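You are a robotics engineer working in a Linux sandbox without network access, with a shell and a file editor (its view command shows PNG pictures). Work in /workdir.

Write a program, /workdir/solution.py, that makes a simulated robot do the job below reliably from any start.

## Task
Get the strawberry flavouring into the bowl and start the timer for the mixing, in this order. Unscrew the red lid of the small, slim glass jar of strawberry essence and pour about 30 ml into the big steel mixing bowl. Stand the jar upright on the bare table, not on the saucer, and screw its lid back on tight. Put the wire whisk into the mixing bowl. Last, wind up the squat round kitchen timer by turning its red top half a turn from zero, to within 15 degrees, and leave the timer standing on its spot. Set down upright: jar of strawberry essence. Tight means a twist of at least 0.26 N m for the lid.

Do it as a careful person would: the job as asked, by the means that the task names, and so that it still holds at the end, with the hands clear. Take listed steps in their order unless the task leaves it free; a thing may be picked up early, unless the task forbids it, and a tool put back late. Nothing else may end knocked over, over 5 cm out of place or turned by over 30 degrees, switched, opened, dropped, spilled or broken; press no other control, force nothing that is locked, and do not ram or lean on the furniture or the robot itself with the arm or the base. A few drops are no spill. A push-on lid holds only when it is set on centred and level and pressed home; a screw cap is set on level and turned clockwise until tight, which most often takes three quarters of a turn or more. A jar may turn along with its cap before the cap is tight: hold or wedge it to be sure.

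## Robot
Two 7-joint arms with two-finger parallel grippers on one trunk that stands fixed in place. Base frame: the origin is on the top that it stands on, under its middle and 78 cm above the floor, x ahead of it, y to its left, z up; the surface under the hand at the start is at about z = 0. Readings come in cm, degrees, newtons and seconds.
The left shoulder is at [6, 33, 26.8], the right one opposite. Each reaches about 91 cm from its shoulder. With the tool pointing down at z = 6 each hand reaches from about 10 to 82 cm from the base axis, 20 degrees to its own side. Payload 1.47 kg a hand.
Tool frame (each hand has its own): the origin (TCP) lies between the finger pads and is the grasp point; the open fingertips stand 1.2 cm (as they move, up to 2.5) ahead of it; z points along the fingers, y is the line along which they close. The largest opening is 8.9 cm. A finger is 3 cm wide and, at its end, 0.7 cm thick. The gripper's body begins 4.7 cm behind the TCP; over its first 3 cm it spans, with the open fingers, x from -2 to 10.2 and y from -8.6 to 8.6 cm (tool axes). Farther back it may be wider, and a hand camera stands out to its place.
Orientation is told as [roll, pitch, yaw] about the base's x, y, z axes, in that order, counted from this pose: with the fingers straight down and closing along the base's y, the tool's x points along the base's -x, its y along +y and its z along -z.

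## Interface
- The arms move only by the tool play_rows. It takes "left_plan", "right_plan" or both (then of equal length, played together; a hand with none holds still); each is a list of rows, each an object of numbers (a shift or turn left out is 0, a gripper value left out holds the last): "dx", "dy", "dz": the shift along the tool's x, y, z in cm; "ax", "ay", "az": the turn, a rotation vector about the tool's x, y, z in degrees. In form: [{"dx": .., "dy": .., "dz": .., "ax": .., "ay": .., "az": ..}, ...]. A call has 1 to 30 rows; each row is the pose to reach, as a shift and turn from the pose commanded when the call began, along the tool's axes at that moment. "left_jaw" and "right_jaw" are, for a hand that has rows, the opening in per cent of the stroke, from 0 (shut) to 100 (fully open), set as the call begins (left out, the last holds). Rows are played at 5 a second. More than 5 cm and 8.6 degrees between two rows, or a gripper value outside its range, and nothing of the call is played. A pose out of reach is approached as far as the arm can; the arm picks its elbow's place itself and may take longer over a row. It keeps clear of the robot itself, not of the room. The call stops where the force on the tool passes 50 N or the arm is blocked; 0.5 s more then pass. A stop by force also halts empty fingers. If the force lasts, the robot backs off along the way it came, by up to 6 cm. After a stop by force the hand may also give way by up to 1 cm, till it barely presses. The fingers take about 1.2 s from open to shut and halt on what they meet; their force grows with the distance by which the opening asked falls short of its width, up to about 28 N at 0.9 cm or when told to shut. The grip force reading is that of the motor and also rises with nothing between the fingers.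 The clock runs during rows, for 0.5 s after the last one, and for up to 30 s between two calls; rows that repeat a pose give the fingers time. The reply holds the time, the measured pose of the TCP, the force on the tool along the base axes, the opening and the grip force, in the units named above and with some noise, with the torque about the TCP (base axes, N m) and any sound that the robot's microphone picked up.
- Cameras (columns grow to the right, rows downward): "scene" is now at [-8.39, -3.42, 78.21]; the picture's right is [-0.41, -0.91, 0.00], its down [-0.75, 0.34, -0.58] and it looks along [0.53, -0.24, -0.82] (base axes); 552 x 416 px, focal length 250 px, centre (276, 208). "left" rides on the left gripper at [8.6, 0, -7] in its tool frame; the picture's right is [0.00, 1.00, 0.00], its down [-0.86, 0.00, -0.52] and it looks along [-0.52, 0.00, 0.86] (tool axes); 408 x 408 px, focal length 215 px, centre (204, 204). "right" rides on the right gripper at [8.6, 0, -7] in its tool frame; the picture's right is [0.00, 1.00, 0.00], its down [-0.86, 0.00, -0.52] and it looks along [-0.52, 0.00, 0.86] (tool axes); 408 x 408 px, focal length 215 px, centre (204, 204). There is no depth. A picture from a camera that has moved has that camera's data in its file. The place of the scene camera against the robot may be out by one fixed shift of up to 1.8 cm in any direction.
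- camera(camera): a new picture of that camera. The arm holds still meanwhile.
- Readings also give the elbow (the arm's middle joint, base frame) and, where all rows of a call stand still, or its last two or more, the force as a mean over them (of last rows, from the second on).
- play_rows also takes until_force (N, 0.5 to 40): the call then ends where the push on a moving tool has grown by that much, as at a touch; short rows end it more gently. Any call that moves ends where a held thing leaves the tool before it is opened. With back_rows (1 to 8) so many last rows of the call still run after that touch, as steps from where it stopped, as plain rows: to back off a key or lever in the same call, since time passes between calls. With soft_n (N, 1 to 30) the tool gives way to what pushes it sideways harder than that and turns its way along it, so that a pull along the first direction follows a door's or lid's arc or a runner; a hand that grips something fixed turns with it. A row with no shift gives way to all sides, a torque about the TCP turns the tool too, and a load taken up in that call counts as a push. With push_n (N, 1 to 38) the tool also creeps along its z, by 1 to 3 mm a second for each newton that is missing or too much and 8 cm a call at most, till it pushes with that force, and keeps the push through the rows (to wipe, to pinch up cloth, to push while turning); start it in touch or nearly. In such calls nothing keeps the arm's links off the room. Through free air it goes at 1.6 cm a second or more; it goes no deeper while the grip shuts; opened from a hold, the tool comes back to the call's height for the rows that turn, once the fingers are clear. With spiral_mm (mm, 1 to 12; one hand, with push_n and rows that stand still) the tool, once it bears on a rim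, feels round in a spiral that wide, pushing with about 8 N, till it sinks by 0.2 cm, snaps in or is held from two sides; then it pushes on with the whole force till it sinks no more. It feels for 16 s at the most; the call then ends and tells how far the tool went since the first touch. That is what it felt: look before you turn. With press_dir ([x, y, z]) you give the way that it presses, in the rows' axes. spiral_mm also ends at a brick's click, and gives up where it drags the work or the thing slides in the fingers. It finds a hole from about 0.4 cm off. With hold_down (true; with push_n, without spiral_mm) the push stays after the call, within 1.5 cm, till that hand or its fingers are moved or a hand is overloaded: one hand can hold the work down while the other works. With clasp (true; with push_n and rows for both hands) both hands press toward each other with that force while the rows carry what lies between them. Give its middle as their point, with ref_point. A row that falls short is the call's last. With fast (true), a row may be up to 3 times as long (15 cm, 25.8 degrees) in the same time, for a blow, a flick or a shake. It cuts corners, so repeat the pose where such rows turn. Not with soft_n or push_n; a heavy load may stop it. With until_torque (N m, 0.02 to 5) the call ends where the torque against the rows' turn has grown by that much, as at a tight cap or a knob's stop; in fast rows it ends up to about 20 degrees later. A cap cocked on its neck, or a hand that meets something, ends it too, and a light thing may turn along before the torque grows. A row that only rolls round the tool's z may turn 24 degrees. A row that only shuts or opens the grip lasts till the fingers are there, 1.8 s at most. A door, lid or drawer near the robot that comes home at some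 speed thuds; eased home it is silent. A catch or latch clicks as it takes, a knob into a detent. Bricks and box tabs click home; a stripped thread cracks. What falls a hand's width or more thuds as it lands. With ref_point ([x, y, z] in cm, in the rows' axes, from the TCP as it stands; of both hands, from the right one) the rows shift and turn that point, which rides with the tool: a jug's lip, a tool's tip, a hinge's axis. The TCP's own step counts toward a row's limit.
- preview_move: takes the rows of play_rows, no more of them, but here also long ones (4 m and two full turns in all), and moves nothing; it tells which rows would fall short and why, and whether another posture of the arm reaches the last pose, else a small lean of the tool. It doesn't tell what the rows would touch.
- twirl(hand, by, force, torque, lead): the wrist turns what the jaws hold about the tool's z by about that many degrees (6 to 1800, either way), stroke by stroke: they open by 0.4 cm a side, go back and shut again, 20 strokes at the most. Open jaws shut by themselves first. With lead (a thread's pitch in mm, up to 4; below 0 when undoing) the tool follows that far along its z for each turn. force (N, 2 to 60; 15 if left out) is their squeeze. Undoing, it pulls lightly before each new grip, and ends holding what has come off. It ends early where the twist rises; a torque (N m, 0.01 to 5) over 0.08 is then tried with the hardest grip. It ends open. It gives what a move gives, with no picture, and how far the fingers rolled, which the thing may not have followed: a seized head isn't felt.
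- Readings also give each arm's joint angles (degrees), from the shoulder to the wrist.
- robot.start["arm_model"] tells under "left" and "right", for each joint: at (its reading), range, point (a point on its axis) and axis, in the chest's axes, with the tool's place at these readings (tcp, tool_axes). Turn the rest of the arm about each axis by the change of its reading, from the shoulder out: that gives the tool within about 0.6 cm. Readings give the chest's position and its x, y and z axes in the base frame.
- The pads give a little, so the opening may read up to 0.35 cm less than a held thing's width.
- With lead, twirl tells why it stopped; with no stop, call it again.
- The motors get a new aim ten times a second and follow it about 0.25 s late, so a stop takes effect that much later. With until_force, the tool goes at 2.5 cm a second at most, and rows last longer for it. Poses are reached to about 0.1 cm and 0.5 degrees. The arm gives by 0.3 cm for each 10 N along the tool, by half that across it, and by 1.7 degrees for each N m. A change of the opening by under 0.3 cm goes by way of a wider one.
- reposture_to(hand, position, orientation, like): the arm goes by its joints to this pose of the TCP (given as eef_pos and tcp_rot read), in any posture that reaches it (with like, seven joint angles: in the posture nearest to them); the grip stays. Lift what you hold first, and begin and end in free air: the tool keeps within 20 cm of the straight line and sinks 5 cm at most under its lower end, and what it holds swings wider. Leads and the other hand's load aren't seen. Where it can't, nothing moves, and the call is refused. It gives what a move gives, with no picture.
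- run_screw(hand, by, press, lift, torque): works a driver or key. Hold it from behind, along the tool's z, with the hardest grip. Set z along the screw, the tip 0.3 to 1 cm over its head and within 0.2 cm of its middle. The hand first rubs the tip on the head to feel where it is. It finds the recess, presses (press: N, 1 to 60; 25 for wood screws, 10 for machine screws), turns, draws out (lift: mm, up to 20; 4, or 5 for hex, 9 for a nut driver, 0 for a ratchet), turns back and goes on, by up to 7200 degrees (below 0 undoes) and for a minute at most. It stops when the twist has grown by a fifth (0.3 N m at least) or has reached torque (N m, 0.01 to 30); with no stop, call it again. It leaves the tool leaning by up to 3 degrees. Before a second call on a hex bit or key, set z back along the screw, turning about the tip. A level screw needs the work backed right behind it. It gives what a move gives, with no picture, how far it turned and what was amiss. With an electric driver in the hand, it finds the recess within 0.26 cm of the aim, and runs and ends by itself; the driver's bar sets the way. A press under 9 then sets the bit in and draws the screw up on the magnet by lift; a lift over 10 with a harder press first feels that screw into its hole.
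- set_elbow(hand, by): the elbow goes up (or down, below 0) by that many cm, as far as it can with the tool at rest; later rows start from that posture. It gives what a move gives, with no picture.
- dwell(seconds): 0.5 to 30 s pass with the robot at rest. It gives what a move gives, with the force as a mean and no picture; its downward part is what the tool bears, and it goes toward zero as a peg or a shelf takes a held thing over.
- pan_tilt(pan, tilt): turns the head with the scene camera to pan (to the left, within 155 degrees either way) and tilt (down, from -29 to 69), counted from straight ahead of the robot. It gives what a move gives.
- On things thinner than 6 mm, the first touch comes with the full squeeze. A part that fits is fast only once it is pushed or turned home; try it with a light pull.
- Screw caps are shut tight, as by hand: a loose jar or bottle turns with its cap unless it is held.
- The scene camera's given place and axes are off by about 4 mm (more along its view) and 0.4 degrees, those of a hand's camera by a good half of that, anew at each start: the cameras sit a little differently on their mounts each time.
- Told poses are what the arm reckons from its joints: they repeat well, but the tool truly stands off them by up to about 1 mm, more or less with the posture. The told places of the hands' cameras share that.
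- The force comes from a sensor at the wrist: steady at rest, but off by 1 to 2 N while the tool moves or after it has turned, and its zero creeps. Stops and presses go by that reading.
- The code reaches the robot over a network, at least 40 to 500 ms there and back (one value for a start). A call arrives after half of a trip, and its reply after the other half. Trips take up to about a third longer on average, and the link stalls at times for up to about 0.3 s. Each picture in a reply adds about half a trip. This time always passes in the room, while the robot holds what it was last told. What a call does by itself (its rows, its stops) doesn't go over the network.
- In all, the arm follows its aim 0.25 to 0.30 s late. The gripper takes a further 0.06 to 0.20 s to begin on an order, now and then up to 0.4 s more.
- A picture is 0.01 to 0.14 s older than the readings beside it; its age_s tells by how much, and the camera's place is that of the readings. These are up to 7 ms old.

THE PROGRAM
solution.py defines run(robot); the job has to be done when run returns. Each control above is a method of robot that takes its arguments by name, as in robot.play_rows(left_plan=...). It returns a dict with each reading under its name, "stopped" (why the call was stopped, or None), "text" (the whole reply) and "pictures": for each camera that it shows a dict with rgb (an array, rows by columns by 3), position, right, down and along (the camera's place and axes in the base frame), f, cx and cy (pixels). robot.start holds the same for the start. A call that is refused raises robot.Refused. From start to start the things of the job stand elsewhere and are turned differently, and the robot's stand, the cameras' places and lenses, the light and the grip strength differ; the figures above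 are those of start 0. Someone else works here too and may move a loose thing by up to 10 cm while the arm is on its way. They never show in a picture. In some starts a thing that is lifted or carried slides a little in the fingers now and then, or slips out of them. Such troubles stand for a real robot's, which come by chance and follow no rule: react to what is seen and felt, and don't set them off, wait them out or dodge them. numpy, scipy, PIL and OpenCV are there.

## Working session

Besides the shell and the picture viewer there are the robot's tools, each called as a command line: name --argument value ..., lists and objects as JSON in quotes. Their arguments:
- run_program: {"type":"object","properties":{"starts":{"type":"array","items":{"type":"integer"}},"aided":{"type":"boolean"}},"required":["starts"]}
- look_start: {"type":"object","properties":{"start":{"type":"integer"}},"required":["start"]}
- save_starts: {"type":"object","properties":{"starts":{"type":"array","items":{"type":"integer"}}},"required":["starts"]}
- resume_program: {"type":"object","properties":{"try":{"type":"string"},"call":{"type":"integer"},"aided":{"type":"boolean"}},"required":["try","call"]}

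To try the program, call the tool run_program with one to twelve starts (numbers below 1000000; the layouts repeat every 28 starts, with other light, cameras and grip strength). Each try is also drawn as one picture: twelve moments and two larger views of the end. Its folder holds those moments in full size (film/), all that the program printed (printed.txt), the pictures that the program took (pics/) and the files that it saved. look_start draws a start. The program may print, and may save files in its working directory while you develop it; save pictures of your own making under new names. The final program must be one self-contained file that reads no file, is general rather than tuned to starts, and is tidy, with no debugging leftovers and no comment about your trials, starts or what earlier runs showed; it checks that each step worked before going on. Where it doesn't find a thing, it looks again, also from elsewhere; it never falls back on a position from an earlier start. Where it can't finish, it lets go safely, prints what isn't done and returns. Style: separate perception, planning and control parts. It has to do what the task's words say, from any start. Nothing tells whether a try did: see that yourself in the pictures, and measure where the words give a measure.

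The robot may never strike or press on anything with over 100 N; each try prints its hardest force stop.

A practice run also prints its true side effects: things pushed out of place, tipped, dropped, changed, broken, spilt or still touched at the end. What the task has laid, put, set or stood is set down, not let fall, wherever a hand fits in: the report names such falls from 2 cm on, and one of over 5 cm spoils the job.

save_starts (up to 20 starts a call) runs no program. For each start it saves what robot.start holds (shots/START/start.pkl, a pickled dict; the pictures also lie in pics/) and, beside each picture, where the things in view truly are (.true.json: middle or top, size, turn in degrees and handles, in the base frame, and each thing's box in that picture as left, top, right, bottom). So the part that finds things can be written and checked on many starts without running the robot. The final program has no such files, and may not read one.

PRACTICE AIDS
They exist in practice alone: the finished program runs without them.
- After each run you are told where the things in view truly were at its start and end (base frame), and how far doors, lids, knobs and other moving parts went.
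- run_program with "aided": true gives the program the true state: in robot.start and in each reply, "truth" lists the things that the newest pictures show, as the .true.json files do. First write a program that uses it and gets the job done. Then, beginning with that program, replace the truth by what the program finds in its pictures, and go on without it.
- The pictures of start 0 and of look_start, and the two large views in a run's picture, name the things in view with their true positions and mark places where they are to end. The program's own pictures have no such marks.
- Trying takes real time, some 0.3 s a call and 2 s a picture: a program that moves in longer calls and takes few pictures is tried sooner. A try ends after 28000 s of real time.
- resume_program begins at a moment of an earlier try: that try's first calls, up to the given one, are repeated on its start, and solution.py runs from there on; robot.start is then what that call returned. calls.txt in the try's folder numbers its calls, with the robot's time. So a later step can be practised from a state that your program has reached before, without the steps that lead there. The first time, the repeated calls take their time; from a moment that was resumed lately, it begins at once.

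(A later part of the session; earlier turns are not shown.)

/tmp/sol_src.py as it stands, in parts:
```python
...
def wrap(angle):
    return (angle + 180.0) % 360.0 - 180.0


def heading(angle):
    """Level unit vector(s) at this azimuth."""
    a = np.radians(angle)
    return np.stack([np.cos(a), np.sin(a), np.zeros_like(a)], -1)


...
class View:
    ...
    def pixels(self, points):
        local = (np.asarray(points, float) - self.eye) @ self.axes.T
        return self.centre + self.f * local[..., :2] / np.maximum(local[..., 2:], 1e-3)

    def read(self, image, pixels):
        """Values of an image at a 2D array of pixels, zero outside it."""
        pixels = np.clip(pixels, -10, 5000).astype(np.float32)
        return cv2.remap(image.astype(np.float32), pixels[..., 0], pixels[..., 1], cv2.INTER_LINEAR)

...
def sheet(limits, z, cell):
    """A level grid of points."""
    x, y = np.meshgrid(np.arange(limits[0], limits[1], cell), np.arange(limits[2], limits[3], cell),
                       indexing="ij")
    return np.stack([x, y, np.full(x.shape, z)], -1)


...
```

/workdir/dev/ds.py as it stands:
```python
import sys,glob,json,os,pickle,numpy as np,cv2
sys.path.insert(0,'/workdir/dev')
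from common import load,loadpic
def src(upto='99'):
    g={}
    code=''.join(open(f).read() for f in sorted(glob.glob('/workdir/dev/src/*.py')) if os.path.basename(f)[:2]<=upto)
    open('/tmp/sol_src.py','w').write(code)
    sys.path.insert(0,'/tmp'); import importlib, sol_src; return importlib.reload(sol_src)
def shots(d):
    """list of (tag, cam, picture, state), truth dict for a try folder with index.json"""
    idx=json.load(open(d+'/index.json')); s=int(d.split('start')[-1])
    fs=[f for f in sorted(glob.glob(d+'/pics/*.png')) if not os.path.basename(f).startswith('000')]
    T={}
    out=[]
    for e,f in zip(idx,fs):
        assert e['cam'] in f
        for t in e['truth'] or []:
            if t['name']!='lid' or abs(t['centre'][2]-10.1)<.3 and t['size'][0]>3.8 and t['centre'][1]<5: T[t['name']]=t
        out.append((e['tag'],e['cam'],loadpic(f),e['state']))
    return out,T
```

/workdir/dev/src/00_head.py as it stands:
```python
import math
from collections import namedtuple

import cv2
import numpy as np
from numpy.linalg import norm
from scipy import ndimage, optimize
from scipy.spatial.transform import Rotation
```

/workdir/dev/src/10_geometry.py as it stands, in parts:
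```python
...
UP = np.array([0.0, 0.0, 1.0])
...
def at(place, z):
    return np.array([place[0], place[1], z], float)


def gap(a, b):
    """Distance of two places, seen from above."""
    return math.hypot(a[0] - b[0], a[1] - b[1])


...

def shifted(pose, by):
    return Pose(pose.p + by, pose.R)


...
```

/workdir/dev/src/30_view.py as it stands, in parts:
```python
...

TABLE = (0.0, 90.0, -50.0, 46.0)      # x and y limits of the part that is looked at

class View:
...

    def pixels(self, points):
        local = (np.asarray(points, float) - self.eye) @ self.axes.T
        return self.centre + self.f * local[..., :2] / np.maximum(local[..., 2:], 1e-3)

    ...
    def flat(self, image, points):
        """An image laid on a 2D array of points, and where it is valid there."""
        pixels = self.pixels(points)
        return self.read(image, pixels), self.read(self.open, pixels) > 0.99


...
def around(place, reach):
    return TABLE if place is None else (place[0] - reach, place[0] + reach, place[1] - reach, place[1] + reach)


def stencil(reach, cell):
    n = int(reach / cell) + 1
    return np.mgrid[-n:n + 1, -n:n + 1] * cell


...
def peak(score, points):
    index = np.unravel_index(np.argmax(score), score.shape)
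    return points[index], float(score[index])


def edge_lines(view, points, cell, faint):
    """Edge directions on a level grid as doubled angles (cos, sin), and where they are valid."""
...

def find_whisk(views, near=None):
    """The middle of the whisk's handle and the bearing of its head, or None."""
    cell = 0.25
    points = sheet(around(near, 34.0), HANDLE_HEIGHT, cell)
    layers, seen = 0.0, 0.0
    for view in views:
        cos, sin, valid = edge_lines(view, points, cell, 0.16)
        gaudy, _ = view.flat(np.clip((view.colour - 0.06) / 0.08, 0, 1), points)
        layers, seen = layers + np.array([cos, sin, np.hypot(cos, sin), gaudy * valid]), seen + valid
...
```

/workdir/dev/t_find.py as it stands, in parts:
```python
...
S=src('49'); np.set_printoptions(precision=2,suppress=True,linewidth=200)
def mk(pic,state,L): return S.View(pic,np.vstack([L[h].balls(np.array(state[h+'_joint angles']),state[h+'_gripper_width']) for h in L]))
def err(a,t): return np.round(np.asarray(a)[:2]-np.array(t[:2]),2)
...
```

View /workdir/start0/pics/000_scene.png

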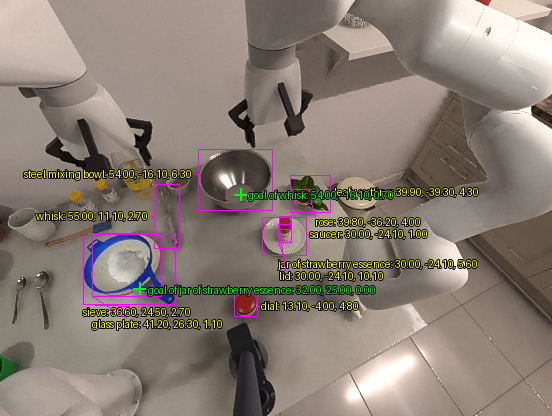

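```bash
cd /workdir; ls runs/011_start40/pics | grep png | tr '\n' ' '; cat > dev/v1.py <<'E'
from t_find import *
rows=[]
for d in sorted(glob.glob('/workdir/runs/011_*'))[:10]:
    sh,T=shots(d); V={(t,c):mk(p,s,L) for t,c,p,s in sh}
    w=T['whisk']['handles'][0]
    P=S.sheet((w[0]-10,w[0]+26,w[1]-5,w[1]+5),1.4,0.12).transpose(1,0,2)
    row=[]
    for k in [('A','left'),('A','scene'),('B','left'),('whisk1','left'),('whisk2','left')]:
        v=V[k]; im=v.read(v.rgb,v.pixels(P)); row.append(np.clip(im*120,0,255).astype(np.uint8)[...,::-1])
    rows.append(np.hstack(row))
cv2.imwrite('/tmp/m.png',np.vstack(rows))
E
rm -f /tmp/m.png; python dev/v1.py; ls -la /tmp/m.png
```

```text
000_left.png 000_right.png 000_scene.png 005_left.png 006_right.png 008_scene.png 014_left.png 015_right.png 019_right.png 022_right.png 025_right.png 033_left.png 038_left.png 046_right.png 048_right.png 051_right.png Traceback (most recent call last):
  File "/workdir/dev/v1.py", line 11, in <module>
    cv2.imwrite('/tmp/m.png',np.vstack(rows))
                             ~~~~~~~~~^^^^^^
    return _nx.concatenate(arrs, 0, dtype=dtype, casting=casting)
           ~~~~~~~~~~~~~~~^^^^^^^^^^^^^^^^^^^^^^^^^^^^^^^^^^^^^^^
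ValueError: all the input array dimensions except for the concatenation axis must match exactly, but along dimension 1, the array at index 0 has size 1500 and the array at index 1 has size 1505
ls: cannot access '/tmp/m.png': No such file or directory
```

```bash
cd /workdir; sed -i 's/P=S.sheet((w\[0\]-10,w\[0\]+26,w\[1\]-5,w\[1\]+5),1.4,0.12).transpose(1,0,2)/P=S.sheet((-10,26,-5,5),1.4,0.12).transpose(1,0,2)+[w[0],w[1],0]/' dev/v1.py; rm -f /tmp/m.png; python dev/v1.py; ls -la /tmp/m.png
```

```text
-rw-r--r-- 1 agent agent 1264367 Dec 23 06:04 /tmp/m.png
```

View /tmp/m.png

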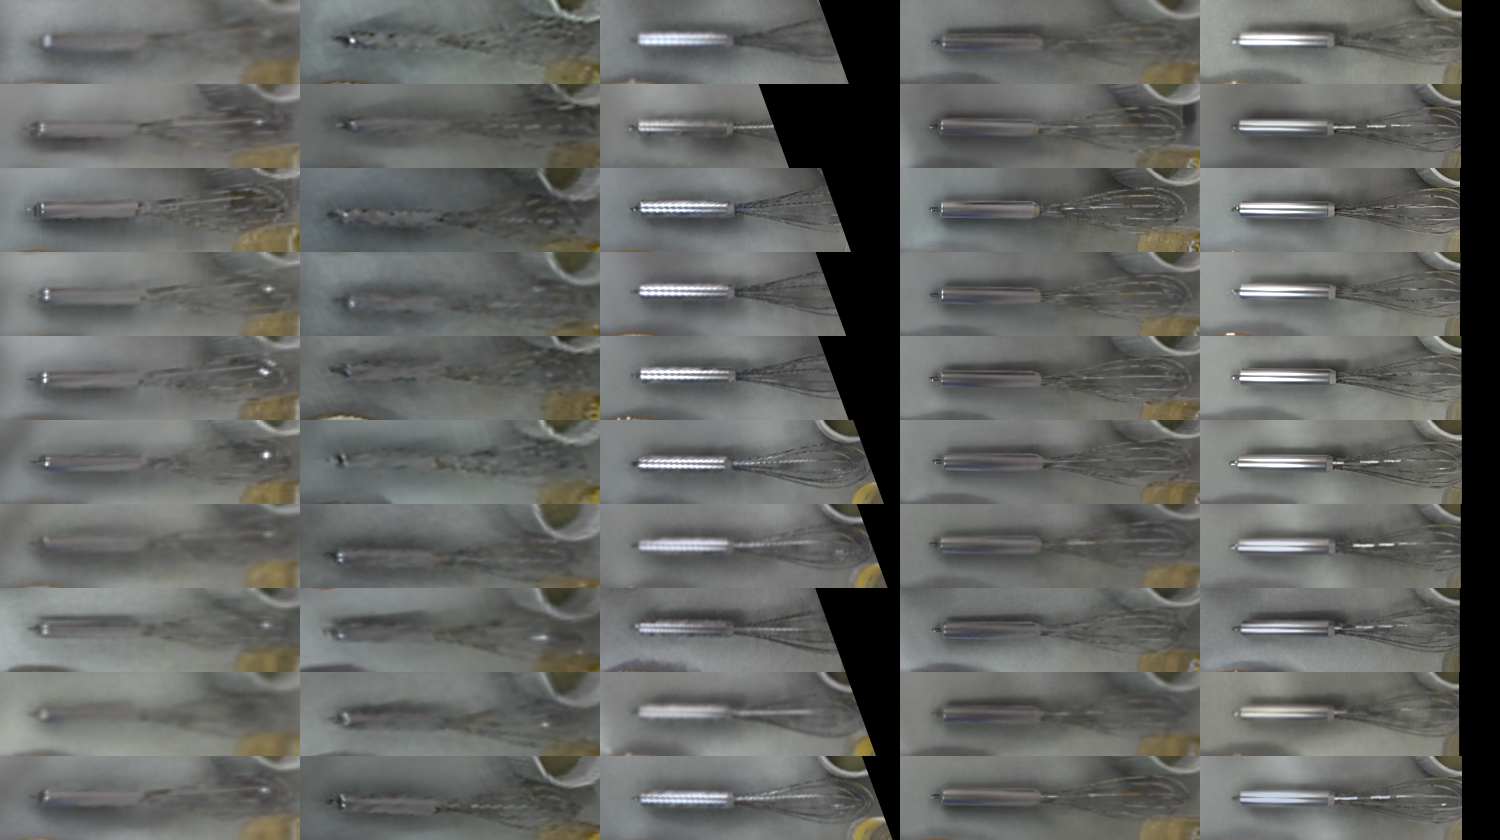

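```bash
cd /workdir; python - <<'E'
s=open('dev/src/30_view.py').read()
i=s.index('def find_whisk')
s=s[:i]+'''def whisk_scores(views, points, cell):
    """How much each point of a grid looks like the handle of a whisk that lies along the grid's first axis."""
    def mean(layer, first, last, left, right):
        size = [round((b - a) / cell / 2) * 2 + 1 for a, b in ((left, right), (first, last))]
        shift = [-round((a + b) / cell / 2) for a, b in ((first, last), (left, right))]
        return np.roll(cv2.blur(layer.astype(np.float32), size), shift, (0, 1))

    half, shine, wires, seen = WHISK_HANDLE / 2, 0.0, 0.0, 0.0
    for view in views:
        shade, valid = view.flat(view.shade, points)
        colour, _ = view.flat(view.colour, points)
        spans = ((0.4 - half, 0), (0, half - 0.4))
        bar = [mean(shade, *span, -0.7, 0.7) for span in spans]
        contrasts = [part - mean(shade, *span, *side) for part, span in zip(bar, spans)
                     for side in ((-2.2, -1.1), (1.1, 2.2))]
        contrasts += [bar[0] - mean(shade, -half - 2.5, -half, -0.7, 0.7),
                      bar[1] - mean(shade, half, half + 2.5, -0.7, 0.7)]
        contrast = (np.min(contrasts, axis=0) + np.mean(contrasts, axis=0)) / 2
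        contrast -= 3 * np.maximum(mean(colour, -half, half, -0.7, 0.7) - 0.05, 0)
        whole = mean(valid, -half - 2.5, half + 2.5, -2.2, 2.2) > 0.98
        shine = np.maximum(shine, np.where(whole, contrast, 0))
        cos, _, valid = edge_lines(view, points, cell, 0.12)
        wires, seen = wires - cos, seen + valid
    wires /= seen + 0.3
    head = mean(wires, half + 1, half + 9, -1.2, 1.2) - mean(np.abs(wires), -half - 6, -half - 2, -1.2, 1.2)
    return np.minimum(shine, 0.3) + 0.2 * shine + np.minimum(head, shine)


def find_whisk(views, near=None, avoid=()):
    """The middle of the whisk's handle and the bearing of its head, or None."""
    def match(middle, reach, cell, bearing):
        along, aside = stencil(reach + WHISK_HANDLE + 4, cell)[..., None]
        points = at(middle, HANDLE_HEIGHT) + along * heading(bearing) + aside * heading(bearing + 90)
        score = whisk_scores(views, points, cell)
        score[~within(points, around(near, 14.0), avoid) | (np.maximum(abs(along), abs(aside))[..., 0] > reach)] = 0
        return *peak(score, points), bearing

    middle, reach = ((45, 0), 50) if near is None else (near, 14)
    allm = [match(middle, reach, 0.35, b) for b in range(0, 360, 6)]
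    place, _, rough = max(allm, key=lambda m: m[1])
    place, best, bearing = max((match(place, 1.5, 0.12, rough + b) for b in np.arange(-5, 5.1, 0.5)), key=lambda m: m[1])
    second = max(m[1] for m in allm if abs(wrap(m[2]-bearing))>30), max([m[1] for m in allm if gap(m[0],place)>8]+[0])
    return place, wrap(bearing), best, second

'''
s=s.replace('''def stencil(''','''def within(points, limits, avoid=()):
    """Which points lie inside the limits and outside the (place, radius) circles to avoid."""
    x, y = points[..., 0], points[..., 1]
    inside = (x >= limits[0]) & (x <= limits[1]) & (y >= limits[2]) & (y <= limits[3])
    for place, radius in avoid:
        inside &= np.hypot(x - place[0], y - place[1]) > radius
    return inside


def stencil(''')
open('dev/src/30_view.py','w').write(s)
E
cat > dev/t_wh.py <<'E'
from t_find import *
for d in sorted(glob.glob('/workdir/runs/011_*')):
    sh,T=shots(d); V={(t,c):mk(p,s,L) for t,c,p,s in sh}; t0=time.time()
    sv=[V[k] for k in V if k[0] in 'AB']; h=T['whisk']['handles'][0]
    w,a,s,s2=S.find_whisk(sv,avoid=[(T['steel mixing bowl']['centre'],14)]); t1=time.time()
    w2,a2,s3,s4=S.find_whisk([V['whisk2','left']],near=np.array(h)+[3,4,0]); t2=time.time()
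    print(d[-2:],err(w,h),a,'%.2f'%s,np.round(s2,2),'| hover',err(w2,h),a2,'%.2f'%s3,np.round(s4,2),np.diff([t0,t1,t2]).round(1),T['whisk']['yaw'],np.array(T['whisk']['centre'])-h)
E
python dev/t_wh.py
```

```text
40 [ 11.39 -15.54] -21.5 0.65 [0.52 0.61] | hover [ 0.17 -0.29] 6.5 0.67 [0.47 0.45] [10.4  0.7] 0.0 [8.  0.2 1.3]
41 [ 27.88 -37.91] 164.5 0.58 [0.4 0.4] | hover [-0.33  0.01] 4.0 0.73 [0.3 0.3] [8.6 0.7] 0.0 [8.  0.2 1.3]
42 [-15.26 -52.1 ] 40.0 0.59 [0.5 0.5] | hover [-0.22  0.04] 4.5 0.67 [0.35 0.32] [8.7 0.7] 0.0 [8.  0.2 1.3]
43 [-15.03 -51.29] 36.5 0.53 [0.55 0.55] | hover [ 0.42 -0.38] 6.0 0.70 [0.49 0.48] [8.6 0.7] 0.0 [8.  0.2 1.3]
44 [ 0.22 -0.44] 3.0 0.63 [0.58 0.58] | hover [-0.08 -0.19] 5.5 0.71 [0.55 0.49] [8.7 0.7] 0.0 [8.  0.2 1.3]
45 [ 36.51 -34.05] 179.5 0.59 [0.57 0.57] | hover [-0.37 -0.09] 2.0 0.71 [0.53 0.53] [8.7 0.7] 0.0 [8.  0.2 1.3]
47 [ 0.09 -0.15] -4.0 0.67 [0.54 0.54] | hover [-0.09 -0.1 ] 3.0 0.71 [0.43 0.43] [8.8 0.7] 0.0 [8.  0.2 1.3]
48 [ 34.61 -29.13] 172.5 0.55 [0.47 0.55] | hover [-0.38 -0.23] -3.0 0.51 [0.38 0.28] [8.7 0.7] 0.0 [8.  0.2 1.3]
51 [ 0.09 -0.19] 2.5 0.66 [0.48 0.48] | hover [ 0.27 -0.16] 2.0 0.66 [0.36 0.36] [8.9 0.7] 0.0 [8.  0.2 1.3]
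52 [0.53 0.06] 7.0 0.68 [0.53 0.53] | hover [ 0.09 -0.08] 0.5 0.66 [0.33 0.33] [8.8 0.8] 0.0 [8.  0.2 1.3]
```

```bash
cd /workdir; cat > dev/v2.py <<'E'
from t_find import *
rows=[]
for s in (40,42,48):
    d='/workdir/runs/011_start%d'%s
    sh,T=shots(d); V={(t,c):mk(p,s,L) for t,c,p,s in sh}
    P=S.sheet(S.TABLE,1.4,0.3)[::-1,::-1]
    row=[]
    for k in V:
        if k[0] not in 'AB': continue
        v=V[k]; im=v.read(v.rgb,v.pixels(P)); ok=v.flat(v.shade,P)[1]; im[~ok]*=0.3; row.append(np.clip(im*120,0,255).astype(np.uint8)[...,::-1])
    rows.append(np.hstack(row))
cv2.imwrite('/tmp/m.png',np.vstack(rows))
E
rm -f /tmp/m.png; python dev/v2.py; ls -la /tmp/m.png
```

```text
-rw-r--r-- 1 agent agent 1587251 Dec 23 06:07 /tmp/m.png
```

View /tmp/m.png

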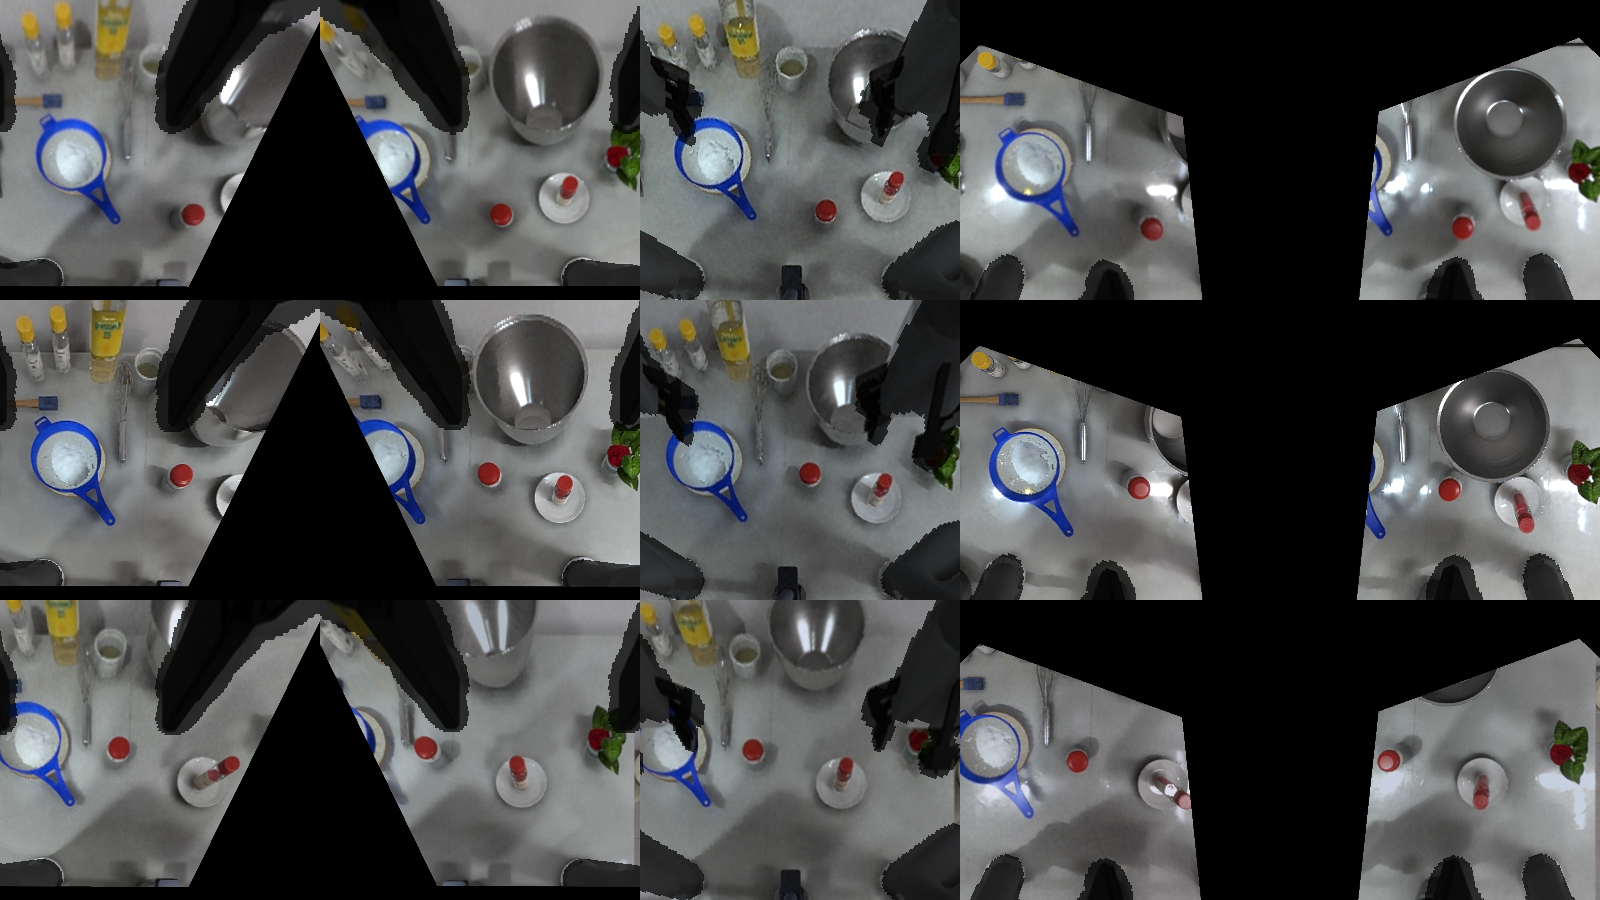

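```bash
cd /workdir; python - <<'E'
s=open('dev/src/30_view.py').read()
i=s.index('def whisk_scores')
s=s[:i]+'''def whisk_scores(views, points, cell):
    """How much each point of a grid looks like the handle of a whisk that lies along the grid's first axis."""
    def mean(layer, first, last, left, right):
        size = [round((b - a) / cell / 2) * 2 + 1 for a, b in ((left, right), (first, last))]
        shift = [-round((a + b) / cell / 2) for a, b in ((first, last), (left, right))]
        return np.roll(cv2.blur(layer.astype(np.float32), size), shift, (0, 1))

    half, shine, layers, seen = WHISK_HANDLE / 2, 0.0, 0.0, 0.0
    spans = ((0.4 - half, 0), (0, half - 0.4))
    for view in views:
        shade, _ = view.flat(view.shade, points)
        colour, _ = view.flat(np.clip((view.colour - 0.06) / 0.08, 0, 1), points)
        cos, sin, valid = edge_lines(view, points, cell, 0.12)
        contrasts = [mean(shade, *span, -0.6, 0.6) - mean(shade, *span, *side)
                     for span in spans for side in ((-2.0, -1.1), (1.1, 2.0))]
        whole = mean(valid, -half, half, -2.0, 2.0) > 0.95
        shine = np.maximum(shine, np.min(contrasts, axis=0) * whole)
        layers, seen = layers + np.array([-cos, np.hypot(cos, sin), colour * valid]), seen + valid
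    lengthwise, busy, gaudy = layers / (np.maximum(seen, 1.5) + 0.3)
    handle = np.minimum(*[mean(lengthwise, *span, -1.2, 1.2) for span in spans])
    wires = np.minimum(mean(lengthwise, half + 1, half + 5, -1.0, 1.0), mean(lengthwise, half + 5, half + 10, -1.6, 1.6))
    nearby = (mean(busy, -half, half + 2, 2.2, 3.4) + mean(busy, -half, half + 2, -3.4, -2.2)) / 2 + mean(busy, -half - 5, -half - 1.5, -1.2, 1.2)
    col = mean(gaudy, -half, half + 8, -1.2, 1.2)
    global F
    F = shine, handle, wires, nearby, col
    return np.minimum(shine, 0.2) + handle + np.minimum(wires, handle) - 0.7 * nearby - 2 * col


def find_whisk(views, near=None, avoid=()):
    """The middle of the whisk's handle and the bearing of its head, or None."""
    def match(middle, reach, cell, bearing):
        along, aside = stencil(reach + WHISK_HANDLE + 5, cell)[..., None]
        points = at(middle, HANDLE_HEIGHT) + along * heading(bearing) + aside * heading(bearing + 90)
        score = whisk_scores(views, points, cell)
        score[~within(points, around(near, 14.0), avoid) | (np.maximum(abs(along), abs(aside))[..., 0] > reach)] = -1
        return *peak(score, points), bearing, np.array([f.flat[np.argmax(score)] for f in F])

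    middle, reach = ((45, 0), 50) if near is None else (near, 14)
    allm = [match(middle, reach, 0.35, b) for b in range(0, 360, 8)]
    return sorted(allm, key=lambda m: -m[1])

'''
s=s.replace('''    def pixels(self, points):''','''    def without(self, solids):
        """This view with the pixels closed that show any of these convex solids."""
        other, mask = copy.copy(self), np.zeros(self.open.shape, np.uint8)
        for corners in solids:
            ahead = corners[(corners - self.eye) @ self.axes[2] > 1.0]
            if len(ahead) > 2:
                cv2.fillConvexPoly(mask, cv2.convexHull(np.clip(self.pixels(ahead), -9999, 9999).astype(np.int32)), 1)
        other.open = self.open & (mask == 0)
        return other

    def pixels(self, points):''')
open('dev/src/30_view.py','w').write(s)
s=open('dev/src/00_head.py').read()
open('dev/src/00_head.py','w').write('import copy\n'+s)
s=open('dev/src/10_geometry.py').read()
s=s.replace('''def shifted(''','''def lathe(place, rings):
    """Points on level circles, given as (height, radius), round an upright axis."""
    return np.vstack([at(place, z) + heading(np.arange(0, 360, 5.0)) * radius for z, radius in rings])


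def shifted(''')
open('dev/src/10_geometry.py','w').write(s)
E
cat > dev/t_wh.py <<'E'
from t_find import *
for d in sorted(glob.glob('/workdir/runs/011_*')):
    sh,T=shots(d); V={(t,c):mk(p,s,L) for t,c,p,s in sh}; t0=time.time()
    bowl=S.lathe(T['steel mixing bowl']['centre'],((0,7),(5,11.5),(13,13.7)))
    sv=[V[k].without([bowl]) for k in V if k[0] in 'AB']; h=T['whisk']['handles'][0]
    for name,M in (('survey',S.find_whisk(sv)),('hover ',S.find_whisk([V['whisk2','left'].without([bowl])],near=np.array(h)+[3,4,0]))):
        good=[m for m in M if S.gap(m[0],h)<3 and abs(S.wrap(m[2]))<20]; bad=[m for m in M if not(S.gap(m[0],h)<5 and abs(S.wrap(m[2]))<40)]
        g=good[0] if good else None; b=bad[0]
        print(d[-2:],name,g and (err(g[0],h).tolist(),g[2],round(g[1],2)),g and g[3],'| bad',err(b[0],h),b[2],round(b[1],2),b[3])
E
python dev/t_wh.py
```

```text
40 survey ([-0.2, -0.28], 8, 0.41) [0.32 0.38 0.22 0.56 0.  ] | bad [-11.45  37.9 ] 0 0.44 [0.   0.46 0.08 0.14 0.  ]
40 hover  ([-0.5, -0.2], 0, 0.53) [0.4  0.37 0.14 0.24 0.  ] | bad [13.67  1.94] 184 0.25 [0.   0.19 0.18 0.17 0.  ]
41 survey ([-1.27, -1.53], 8, 0.33) [-0.    0.35  0.2   0.31  0.  ] | bad [ 32.71 -18.29] 128 0.39 [0.   0.32 0.13 0.07 0.  ]
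41 hover  ([-0.15, 0.15], 0, 0.6) [0.42 0.41 0.18 0.28 0.  ] | bad [11.85  2.86] 184 0.2 [0.   0.19 0.24 0.28 0.  ]
42 survey ([-0.1, 0.0], 8, 0.46) [0.34 0.45 0.19 0.54 0.  ] | bad [-32.27 -35.23] 64 0.39 [-0.    0.34  0.13  0.1   0.  ]
42 hover  ([-0.15, -0.2], 0, 0.53) [0.47 0.39 0.11 0.24 0.  ] | bad [-0.46 -0.32] 176 0.16 [ 0.36  0.36 -0.    0.57  0.  ]
43 survey ([0.19, -0.48], 8, 0.46) [0.27 0.44 0.2  0.54 0.  ] | bad [-11.8   38.35] 0 0.45 [0.   0.46 0.09 0.14 0.  ]
43 hover  ([-0.85, -0.55], 0, 0.5) [0.44 0.35 0.09 0.19 0.  ] | bad [11.55  0.81] 192 0.2 [0.   0.19 0.28 0.25 0.  ]
44 survey ([0.44, -0.63], 8, 0.43) [0.25 0.4  0.23 0.56 0.  ] | bad [-11.8   37.45] 0 0.49 [0.   0.43 0.19 0.17 0.  ]
44 hover  ([-0.15, -0.55], 0, 0.53) [0.28 0.36 0.11 0.2  0.  ] | bad [13.65  2.29] 184 0.19 [0.   0.15 0.15 0.17 0.  ]
45 survey ([0.43, -0.02], 8, 0.35) [0.23 0.38 0.22 0.66 0.  ] | bad [12.34  2.15] 184 0.25 [-0.    0.3   0.34  0.5   0.  ]
45 hover  ([-0.75, -0.07], 352, 0.56) [0.25 0.34 0.17 0.22 0.  ] | bad [13.6   2.99] 184 0.18 [0.   0.16 0.18 0.2  0.  ]
47 survey ([-0.1, -0.45], 0, 0.55) [0.36 0.51 0.22 0.53 0.  ] | bad [ 32.2  -54.35] 272 0.26 [-0.    0.27  0.    0.01  0.  ]
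47 hover  ([-0.15, -0.2], 0, 0.61) [0.4  0.4  0.17 0.23 0.  ] | bad [-0.46 -0.32] 176 0.2 [ 0.21  0.38 -0.01  0.54  0.  ]
48 survey ([0.0, -1.65], 0, 0.43) [-0.    0.56  0.17  0.42  0.  ] | bad [-36.36   6.43] 304 0.46 [0.   0.28 0.22 0.06 0.  ]
48 hover  ([-0.5, -0.55], 0, 0.5) [0.2  0.28 0.17 0.21 0.  ] | bad [-2.31  4.68] 184 0.22 [0.   0.32 0.12 0.27 0.01]
51 survey ([-0.15, -0.55], 0, 0.53) [0.3  0.45 0.21 0.47 0.  ] | bad [-18.17 -64.9 ] 352 0.44 [0.   0.28 0.27 0.15 0.  ]
51 hover  ([-0.28, -0.35], 8, 0.54) [0.2  0.32 0.2  0.25 0.  ] | bad [12.92  2.59] 184 0.25 [0.   0.19 0.26 0.18 0.  ]
52 survey ([0.15, -0.45], 0, 0.53) [0.3  0.47 0.22 0.52 0.  ] | bad [ 26.77 -48.33] 208 0.37 [-0.    0.39 -0.    0.02  0.  ]
52 hover  ([-0.15, 0.15], 0, 0.57) [0.26 0.38 0.17 0.25 0.  ] | bad [-0.22 -0.08] 184 0.18 [ 0.27  0.37 -0.01  0.55  0.  ]
```

```bash
cd /workdir; python - <<'E'
s=open('dev/src/30_view.py').read()
i=s.index('def whisk_scores')
s=s[:i]+'''class Strip:
    """A level grid laid along a bearing, for means over rectangles beside each of its points."""

    def __init__(self, middle, z, bearing, reach, cell):
        along, aside = stencil(reach, cell)[..., None]
        self.points = at(middle, z) + along * heading(bearing) + aside * heading(bearing + 90)
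        self.cell = cell

    def mean(self, layer, along, aside):
        size = [round((b - a) / self.cell / 2) * 2 + 1 for a, b in (aside, along)]
        shift = [-round((a + b) / self.cell / 2) for a, b in (along, aside)]
        return np.roll(cv2.blur(layer.astype(np.float32), size), shift, (0, 1))


def whisk_likeness(views, strip):
    """A whisk shows as a bright colourless bar with lengthwise edges, and wires ahead of it."""
    half, shine, layers, seen = WHISK_HANDLE / 2, 0.0, 0.0, 0.0
    spans = ((0.4 - half, 0), (0, half - 0.4))
    for view in views:
        shade, _ = view.flat(view.shade, strip.points)
        gaudy, _ = view.flat(np.clip((view.colour - 0.06) / 0.08, 0, 1), strip.points)
        crosswise, _, valid = edge_lines(view, strip.points, strip.cell, 0.12)
        contrasts = [strip.mean(shade, span, (-0.6, 0.6)) - strip.mean(shade, span, side)
                     for span in spans for side in ((-2.0, -1.1), (1.1, 2.0))]
        whole = strip.mean(valid, (-half, half), (-2.0, 2.0)) > 0.95
        shine = np.maximum(shine, np.min(contrasts, axis=0) * whole)
        layers, seen = layers + np.array([-crosswise, gaudy * valid]), seen + valid
    lengthwise, gaudy = layers / (np.maximum(seen, 1.5) + 0.3)
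    handle = np.minimum(*[strip.mean(lengthwise, span, (-1.2, 1.2)) for span in spans])
    wires = np.minimum(*[strip.mean(lengthwise, (half + a, half + a + 4), (-1.3, 1.3)) for a in (1, 5)])
    marks = np.clip([shine / 0.15, handle / 0.3, wires / 0.12], 0, 1.5)
    return marks.prod(axis=0) ** (1 / 3) - 5 * strip.mean(gaudy, (-half, half + 8), (-1.2, 1.2))


def handle_contrast(view, strip):
    """How well a bright bar of the handle's size stands out."""
    half = WHISK_HANDLE / 2
    shade, _ = view.flat(view.shade, strip.points)
    sides = sum(strip.mean(shade, (-half, half), side) for side in ((-1.6, -0.8), (0.8, 1.6)))
    ends = sum(strip.mean(shade, end, (-0.8, 0.8)) for end in ((-half - 1.5, -half), (half, half + 1.5)))
    return strip.mean(shade, (-half, half), (-0.8, 0.8)) - 0.4 * sides - 0.1 * ends


def best_strip(measure, middle, reach, cell, bearings):
    """The place, score and bearing at which a measure of strips is highest."""
    found = []
    for bearing in bearings:
        strip = Strip(middle, HANDLE_HEIGHT, bearing, reach + WHISK_HANDLE + 5, cell)
        inside = within(strip.points, TABLE) & ~within(strip.points, TABLE, [(middle, reach)])
        found.append((*peak(np.where(inside, measure(strip), -1), strip.points), bearing))
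    global ALL
    ALL = found
    return max(found, key=lambda match: match[1])


def find_whisk(views, near=None):
    """The middle of the whisk's handle and the bearing of its head, or None."""
    middle, reach = ((40, 0), 55) if near is None else (near, 14)
    place, score, bearing = best_strip(lambda strip: whisk_likeness(views, strip), middle, reach, 0.35,
                                       range(0, 360, 8))
    return place, bearing, score


def fit_whisk(view, place, bearing):
    """The same, exactly, from a close view."""
    place, _, bearing = best_strip(lambda strip: handle_contrast(view, strip), place, 3.0, 0.08,
                                   bearing + np.arange(-12, 12.1, 0.75))
    return place, wrap(bearing)

'''
open('dev/src/30_view.py','w').write(s)
E
cat > dev/t_wh.py <<'E'
from t_find import *
for d in sorted(glob.glob('/workdir/runs/011_*')):
    sh,T=shots(d); V={(t,c):mk(p,s,L) for t,c,p,s in sh}; t0=time.time()
    bowl=S.lathe(T['steel mixing bowl']['centre'],((0,7),(5,11.5),(13,13.7)))
    sv=[V[k].without([bowl]) for k in V if k[0] in 'AB']; h=T['whisk']['handles'][0]; hv=V['whisk2','left'].without([bowl])
    out=[]
    for vs,near in ((sv,None),([hv],np.array(h)+[3,4,0])):
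        w,a,sc=S.find_whisk(vs,near); b=max([m for m in S.ALL if not(S.gap(m[0],h)<5 and abs(S.wrap(m[2]))<40)],key=lambda m:m[1])
        out+=[err(w,h),a,round(sc,2),'bad',err(b[0],h),b[2],round(b[1],2),'|']
    w,a=S.fit_whisk(hv,w,a)
    print(d[-2:],*out,err(w,h),a,round(time.time()-t0))
E
python dev/t_wh.py
```

```text
40 [ 0.   -0.25] 0 1.46 bad [-3.06  6.36] 184 0.84 | [ 0.07 -0.3 ] 8 1.31 bad [-2.62  7.17] 200 0.96 | [ 0.31 -0.3 ] 0.5 8
41 [-3.15 -0.8 ] 0 0.78 bad [-7.87  6.38] 352 0.78 | [-0.15  0.15] 0 1.46 bad [ 1.87 11.09] 56 0.52 | [ 0.25 -0.  ] 0.75 7
42 [0.2  0.04] 8 1.5 bad [-6.75  5.76] 344 0.68 | [-0.33 -0.  ] 8 1.26 bad [-2.41  7.62] 200 0.57 | [ 0.4  -0.23] 1.25 6
43 [ 0.14 -0.49] 8 1.48 bad [-0.11 -0.7 ] 184 0.76 | [-0.85 -0.55] 0 1.28 bad [-2.62  7.17] 200 0.88 | [ 0.43 -0.37] 0.75 7
44 [ 0.74 -0.6 ] 8 1.46 bad [-3.79  5.86] 184 0.91 | [-0.06 -0.16] 352 1.36 bad [-2.74  7.5 ] 200 0.92 | [ 0.5  -0.24] 0.25 6
45 [0.6  0.25] 0 1.46 bad [0.79 0.16] 168 0.84 | [-0.75 -0.07] 352 1.36 bad [-3.07  7.38] 200 0.91 | [ 0.13 -0.06] 0.25 6
47 [-0.55 -0.45] 0 1.5 bad [ 2.76 -0.13] 168 0.85 | [-0.5 -0.2] 0 1.45 bad [-2.74  7.5 ] 200 0.78 | [ 0.3  -0.12] 0.0 7
48 [ -5.87 -67.99] 176 1.06 bad [ -5.87 -67.99] 176 1.06 | [-0.85 -0.55] 0 1.17 bad [-2.62  7.17] 200 0.81 | [ 0.51 -0.33] -0.75 7
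51 [ 0.1  -0.55] 0 1.5 bad [ -1.47 -64.75] 176 1.12 | [ 0.07 -0.3 ] 8 1.32 bad [-2.62  7.17] 200 0.86 | [ 0.47 -0.3 ] -0.25 7
52 [ 0.05 -0.45] 0 1.5 bad [-7.41  5.98] 344 0.93 | [-0.15 -0.2 ] 0 1.35 bad [-2.74  7.5 ] 200 0.72 | [ 0.41 -0.12] 0.0 7
```

```bash
cd /workdir; python - <<'E'
s=open('dev/src/30_view.py').read()
s=s.replace("- 5 * strip.mean(gaudy, (-half, half + 8), (-1.2, 1.2))","- 3 * strip.mean(gaudy, (-half, half + 5), (-3.0, 3.0))")
s=s.replace("TABLE = (0.0, 90.0, -50.0, 46.0)","TABLE = (0.0, 90.0, -45.0, 45.0)")
s=s.replace('''    global ALL
    ALL = found
''','''    global ALL; ALL = found  # DEV
''')
open('dev/src/30_view.py','w').write(s)
E
python dev/t_wh.py
```

```text
40 [ 0.   -0.25] 0 1.46 bad [-3.09  6.71] 184 0.78 | [ 0.07 -0.3 ] 8 1.31 bad [-2.62  7.17] 200 0.87 | [ 0.31 -0.3 ] 0.5 8
41 [-3.15 -0.8 ] 0 0.78 bad [-6.68  6.98] 344 0.78 | [-0.15  0.15] 0 1.46 bad [-6.98  6.8 ] 176 0.61 | [ 0.25 -0.  ] 0.75 7
42 [0.2  0.04] 8 1.5 bad [-3.96  7.6 ] 184 0.77 | [-0.33 -0.  ] 8 1.27 bad [-6.63  6.78] 176 0.56 | [ 0.4  -0.23] 1.25 7
43 [ 0.14 -0.49] 8 1.48 bad [-5.58  7.34] 184 0.8 | [-0.85 -0.55] 0 1.28 bad [-2.62  7.17] 200 0.8 | [ 0.43 -0.37] 0.75 7
44 [ 0.74 -0.6 ] 8 1.46 bad [-6.    5.92] 176 0.85 | [-0.06 -0.16] 352 1.36 bad [-2.74  7.5 ] 200 0.89 | [ 0.5  -0.24] 0.25 7
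45 [0.6  0.25] 0 1.46 bad [0.79 0.16] 168 0.84 | [-0.75 -0.07] 352 1.36 bad [-3.07  7.38] 200 0.87 | [ 0.13 -0.06] 0.25 8
47 [-0.55 -0.45] 0 1.5 bad [-6.9   6.03] 344 0.88 | [-0.5 -0.2] 0 1.45 bad [-3.19  7.71] 200 0.72 | [ 0.3  -0.12] 0.0 7
48 [-3.01  7.28] 200 0.97 bad [-3.01  7.28] 200 0.97 | [-0.85 -0.55] 0 1.17 bad [-2.62  7.17] 200 0.72 | [ 0.51 -0.33] -0.75 7
51 [ 0.1  -0.55] 0 1.5 bad [-1.61  8.39] 200 0.88 | [ 0.07 -0.3 ] 8 1.32 bad [-2.62  7.17] 200 0.8 | [ 0.47 -0.3 ] -0.25 8
52 [ 0.05 -0.45] 0 1.5 bad [-6.98  6.22] 344 0.93 | [-0.15 -0.2 ] 0 1.35 bad [-2.41  7.62] 200 0.65 | [ 0.41 -0.12] 0.0 8
```

```bash
cd /workdir; sed -i 's/- 3 \* strip.mean(gaudy, (-half, half + 5), (-3.0, 3.0))/- 6 * strip.mean(gaudy, (-half, half), (-3.2, 3.2))/' dev/src/30_view.py; python dev/t_wh.py
```

```text
40 [ 0.   -0.25] 0 1.46 bad [-46.75  -7.74] 168 0.58 | [ 0.07 -0.3 ] 8 1.31 bad [-1.84  2.96] 184 0.63 | [ 0.31 -0.3 ] 0.5 9
41 [-3.15 -0.8 ] 0 0.78 bad [ 20.59 -10.55] 328 0.7 | [-0.15  0.15] 0 1.46 bad [-6.98  6.8 ] 176 0.41 | [ 0.25 -0.  ] 0.75 7
42 [0.2  0.04] 8 1.5 bad [-1.07  0.03] 192 0.61 | [-0.33 -0.  ] 8 1.26 bad [-6.28  6.75] 176 0.34 | [ 0.4  -0.23] 1.25 7
43 [ 0.14 -0.49] 8 1.48 bad [-0.11 -0.7 ] 184 0.76 | [-0.85 -0.55] 0 1.28 bad [-1.49  2.98] 184 0.59 | [ 0.43 -0.37] 0.75 8
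44 [ 0.74 -0.6 ] 8 1.46 bad [-6.    5.92] 176 0.53 | [-0.06 -0.16] 352 1.36 bad [-2.74  7.5 ] 200 0.53 | [ 0.5  -0.24] 0.25 8
45 [0.6  0.25] 0 1.46 bad [0.79 0.16] 168 0.84 | [-0.75 -0.07] 352 1.36 bad [-2.86  7.83] 200 0.52 | [ 0.13 -0.06] 0.25 8
47 [-0.55 -0.45] 0 1.5 bad [ 2.76 -0.13] 168 0.85 | [-0.5 -0.2] 0 1.45 bad [13.95  0.08] 176 0.59 | [ 0.3  -0.12] 0.0 7
48 [-3.6   2.55] 0 0.88 bad [21.89 -2.22] 176 0.66 | [-0.85 -0.55] 0 1.17 bad [-3.38  3.04] 176 0.62 | [ 0.51 -0.33] -0.75 7
51 [ 0.1  -0.55] 0 1.5 bad [ 8.09 -0.51] 184 0.84 | [ 0.07 -0.3 ] 8 1.32 bad [-2.62  7.17] 200 0.52 | [ 0.47 -0.3 ] -0.25 7
52 [ 0.05 -0.45] 0 1.5 bad [ 3.02 -0.06] 168 0.67 | [-0.15 -0.2 ] 0 1.35 bad [12.83 -0.24] 168 0.56 | [ 0.41 -0.12] 0.0 7
```

```bash
cd /workdir; cat >> dev/src/30_view.py <<'E'

def clutter_in(view):
    """The pixels that show something other than smooth bare table."""
    slope = np.hypot(*np.gradient(cv2.GaussianBlur(view.shade, (0, 0), 1.0)))
    busy = ((slope > 0.022) | (view.colour > 0.075)) & view.open
    busy = ndimage.binary_closing(busy, iterations=2)
    holes, count = ndimage.label(~busy)
    small = np.bincount(holes.ravel()) < 0.012 * view.f ** 2
    return busy | small[holes]


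def clutter_heights(views):
    """How high things may stand on each square centimetre of the table, by carving with the views."""
    ground = sheet(TABLE, 0.0, 1.0)
    masks = [clutter_in(view) for view in views]
    heights = np.zeros(ground.shape[:2])
    for z in np.arange(0.5, 30):
        busy, bare = 0, 0
        for view, mask in zip(views, masks):
            share, valid = view.flat(mask, ground + z * UP)
            busy, bare = busy + (valid & (share > 0.3)), bare + (valid & (share <= 0.3))
        solid = (busy >= 2) & (bare == 0)
        if z > 6:
            solid &= ndimage.maximum_filter(heights, 3) >= z - 0.5
        heights[solid] = z + 0.5
    return heights

E
cat > dev/t_hull.py <<'E'
from t_find import *
rows=[]
for d in sorted(glob.glob('/workdir/runs/011_*')):
    sh,T=shots(d); V={(t,c):mk(p,s,L) for t,c,p,s in sh}; t0=time.time()
    bowl=S.lathe(T['steel mixing bowl']['centre'],((0,7),(5,11.5),(13,13.7))); j=T['lid']['centre']
    known=[bowl,S.lathe(j,((0,2.8),(11.5,2.8))),S.lathe(j,((0,6),(2.2,8))),S.lathe(T['dial']['centre'],((0,3.8),(6.3,3.8)))]
    sv=[V[k].without(known) for k in V if k[0] in 'AB']
    H=S.clutter_heights(sv); print(round(time.time()-t0,1),end=' ')
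    P=S.sheet(S.TABLE,1.4,0.3)[::-1,::-1]; v=sv[2]
    im=np.clip(v.read(v.rgb,v.pixels(P))*120,0,255).astype(np.uint8)[...,::-1]
    hm=cv2.resize(cv2.applyColorMap(np.clip(H[::-1,::-1]*16,0,255).astype(np.uint8),cv2.COLORMAP_JET)*(H[::-1,::-1]>0)[...,None].astype(np.uint8),im.shape[:2][::-1],interpolation=0)
    rows.append(np.vstack([im,hm]))
cv2.imwrite('/tmp/m.png',np.vstack([np.hstack(rows[:5]),np.hstack(rows[5:])]))
E
rm -f /tmp/m.png; python dev/t_hull.py; ls /tmp/m.png
```

```text
0.1 0.1 0.1 0.1 0.1 0.1 0.1 0.1 0.1 0.1 /tmp/m.png
```

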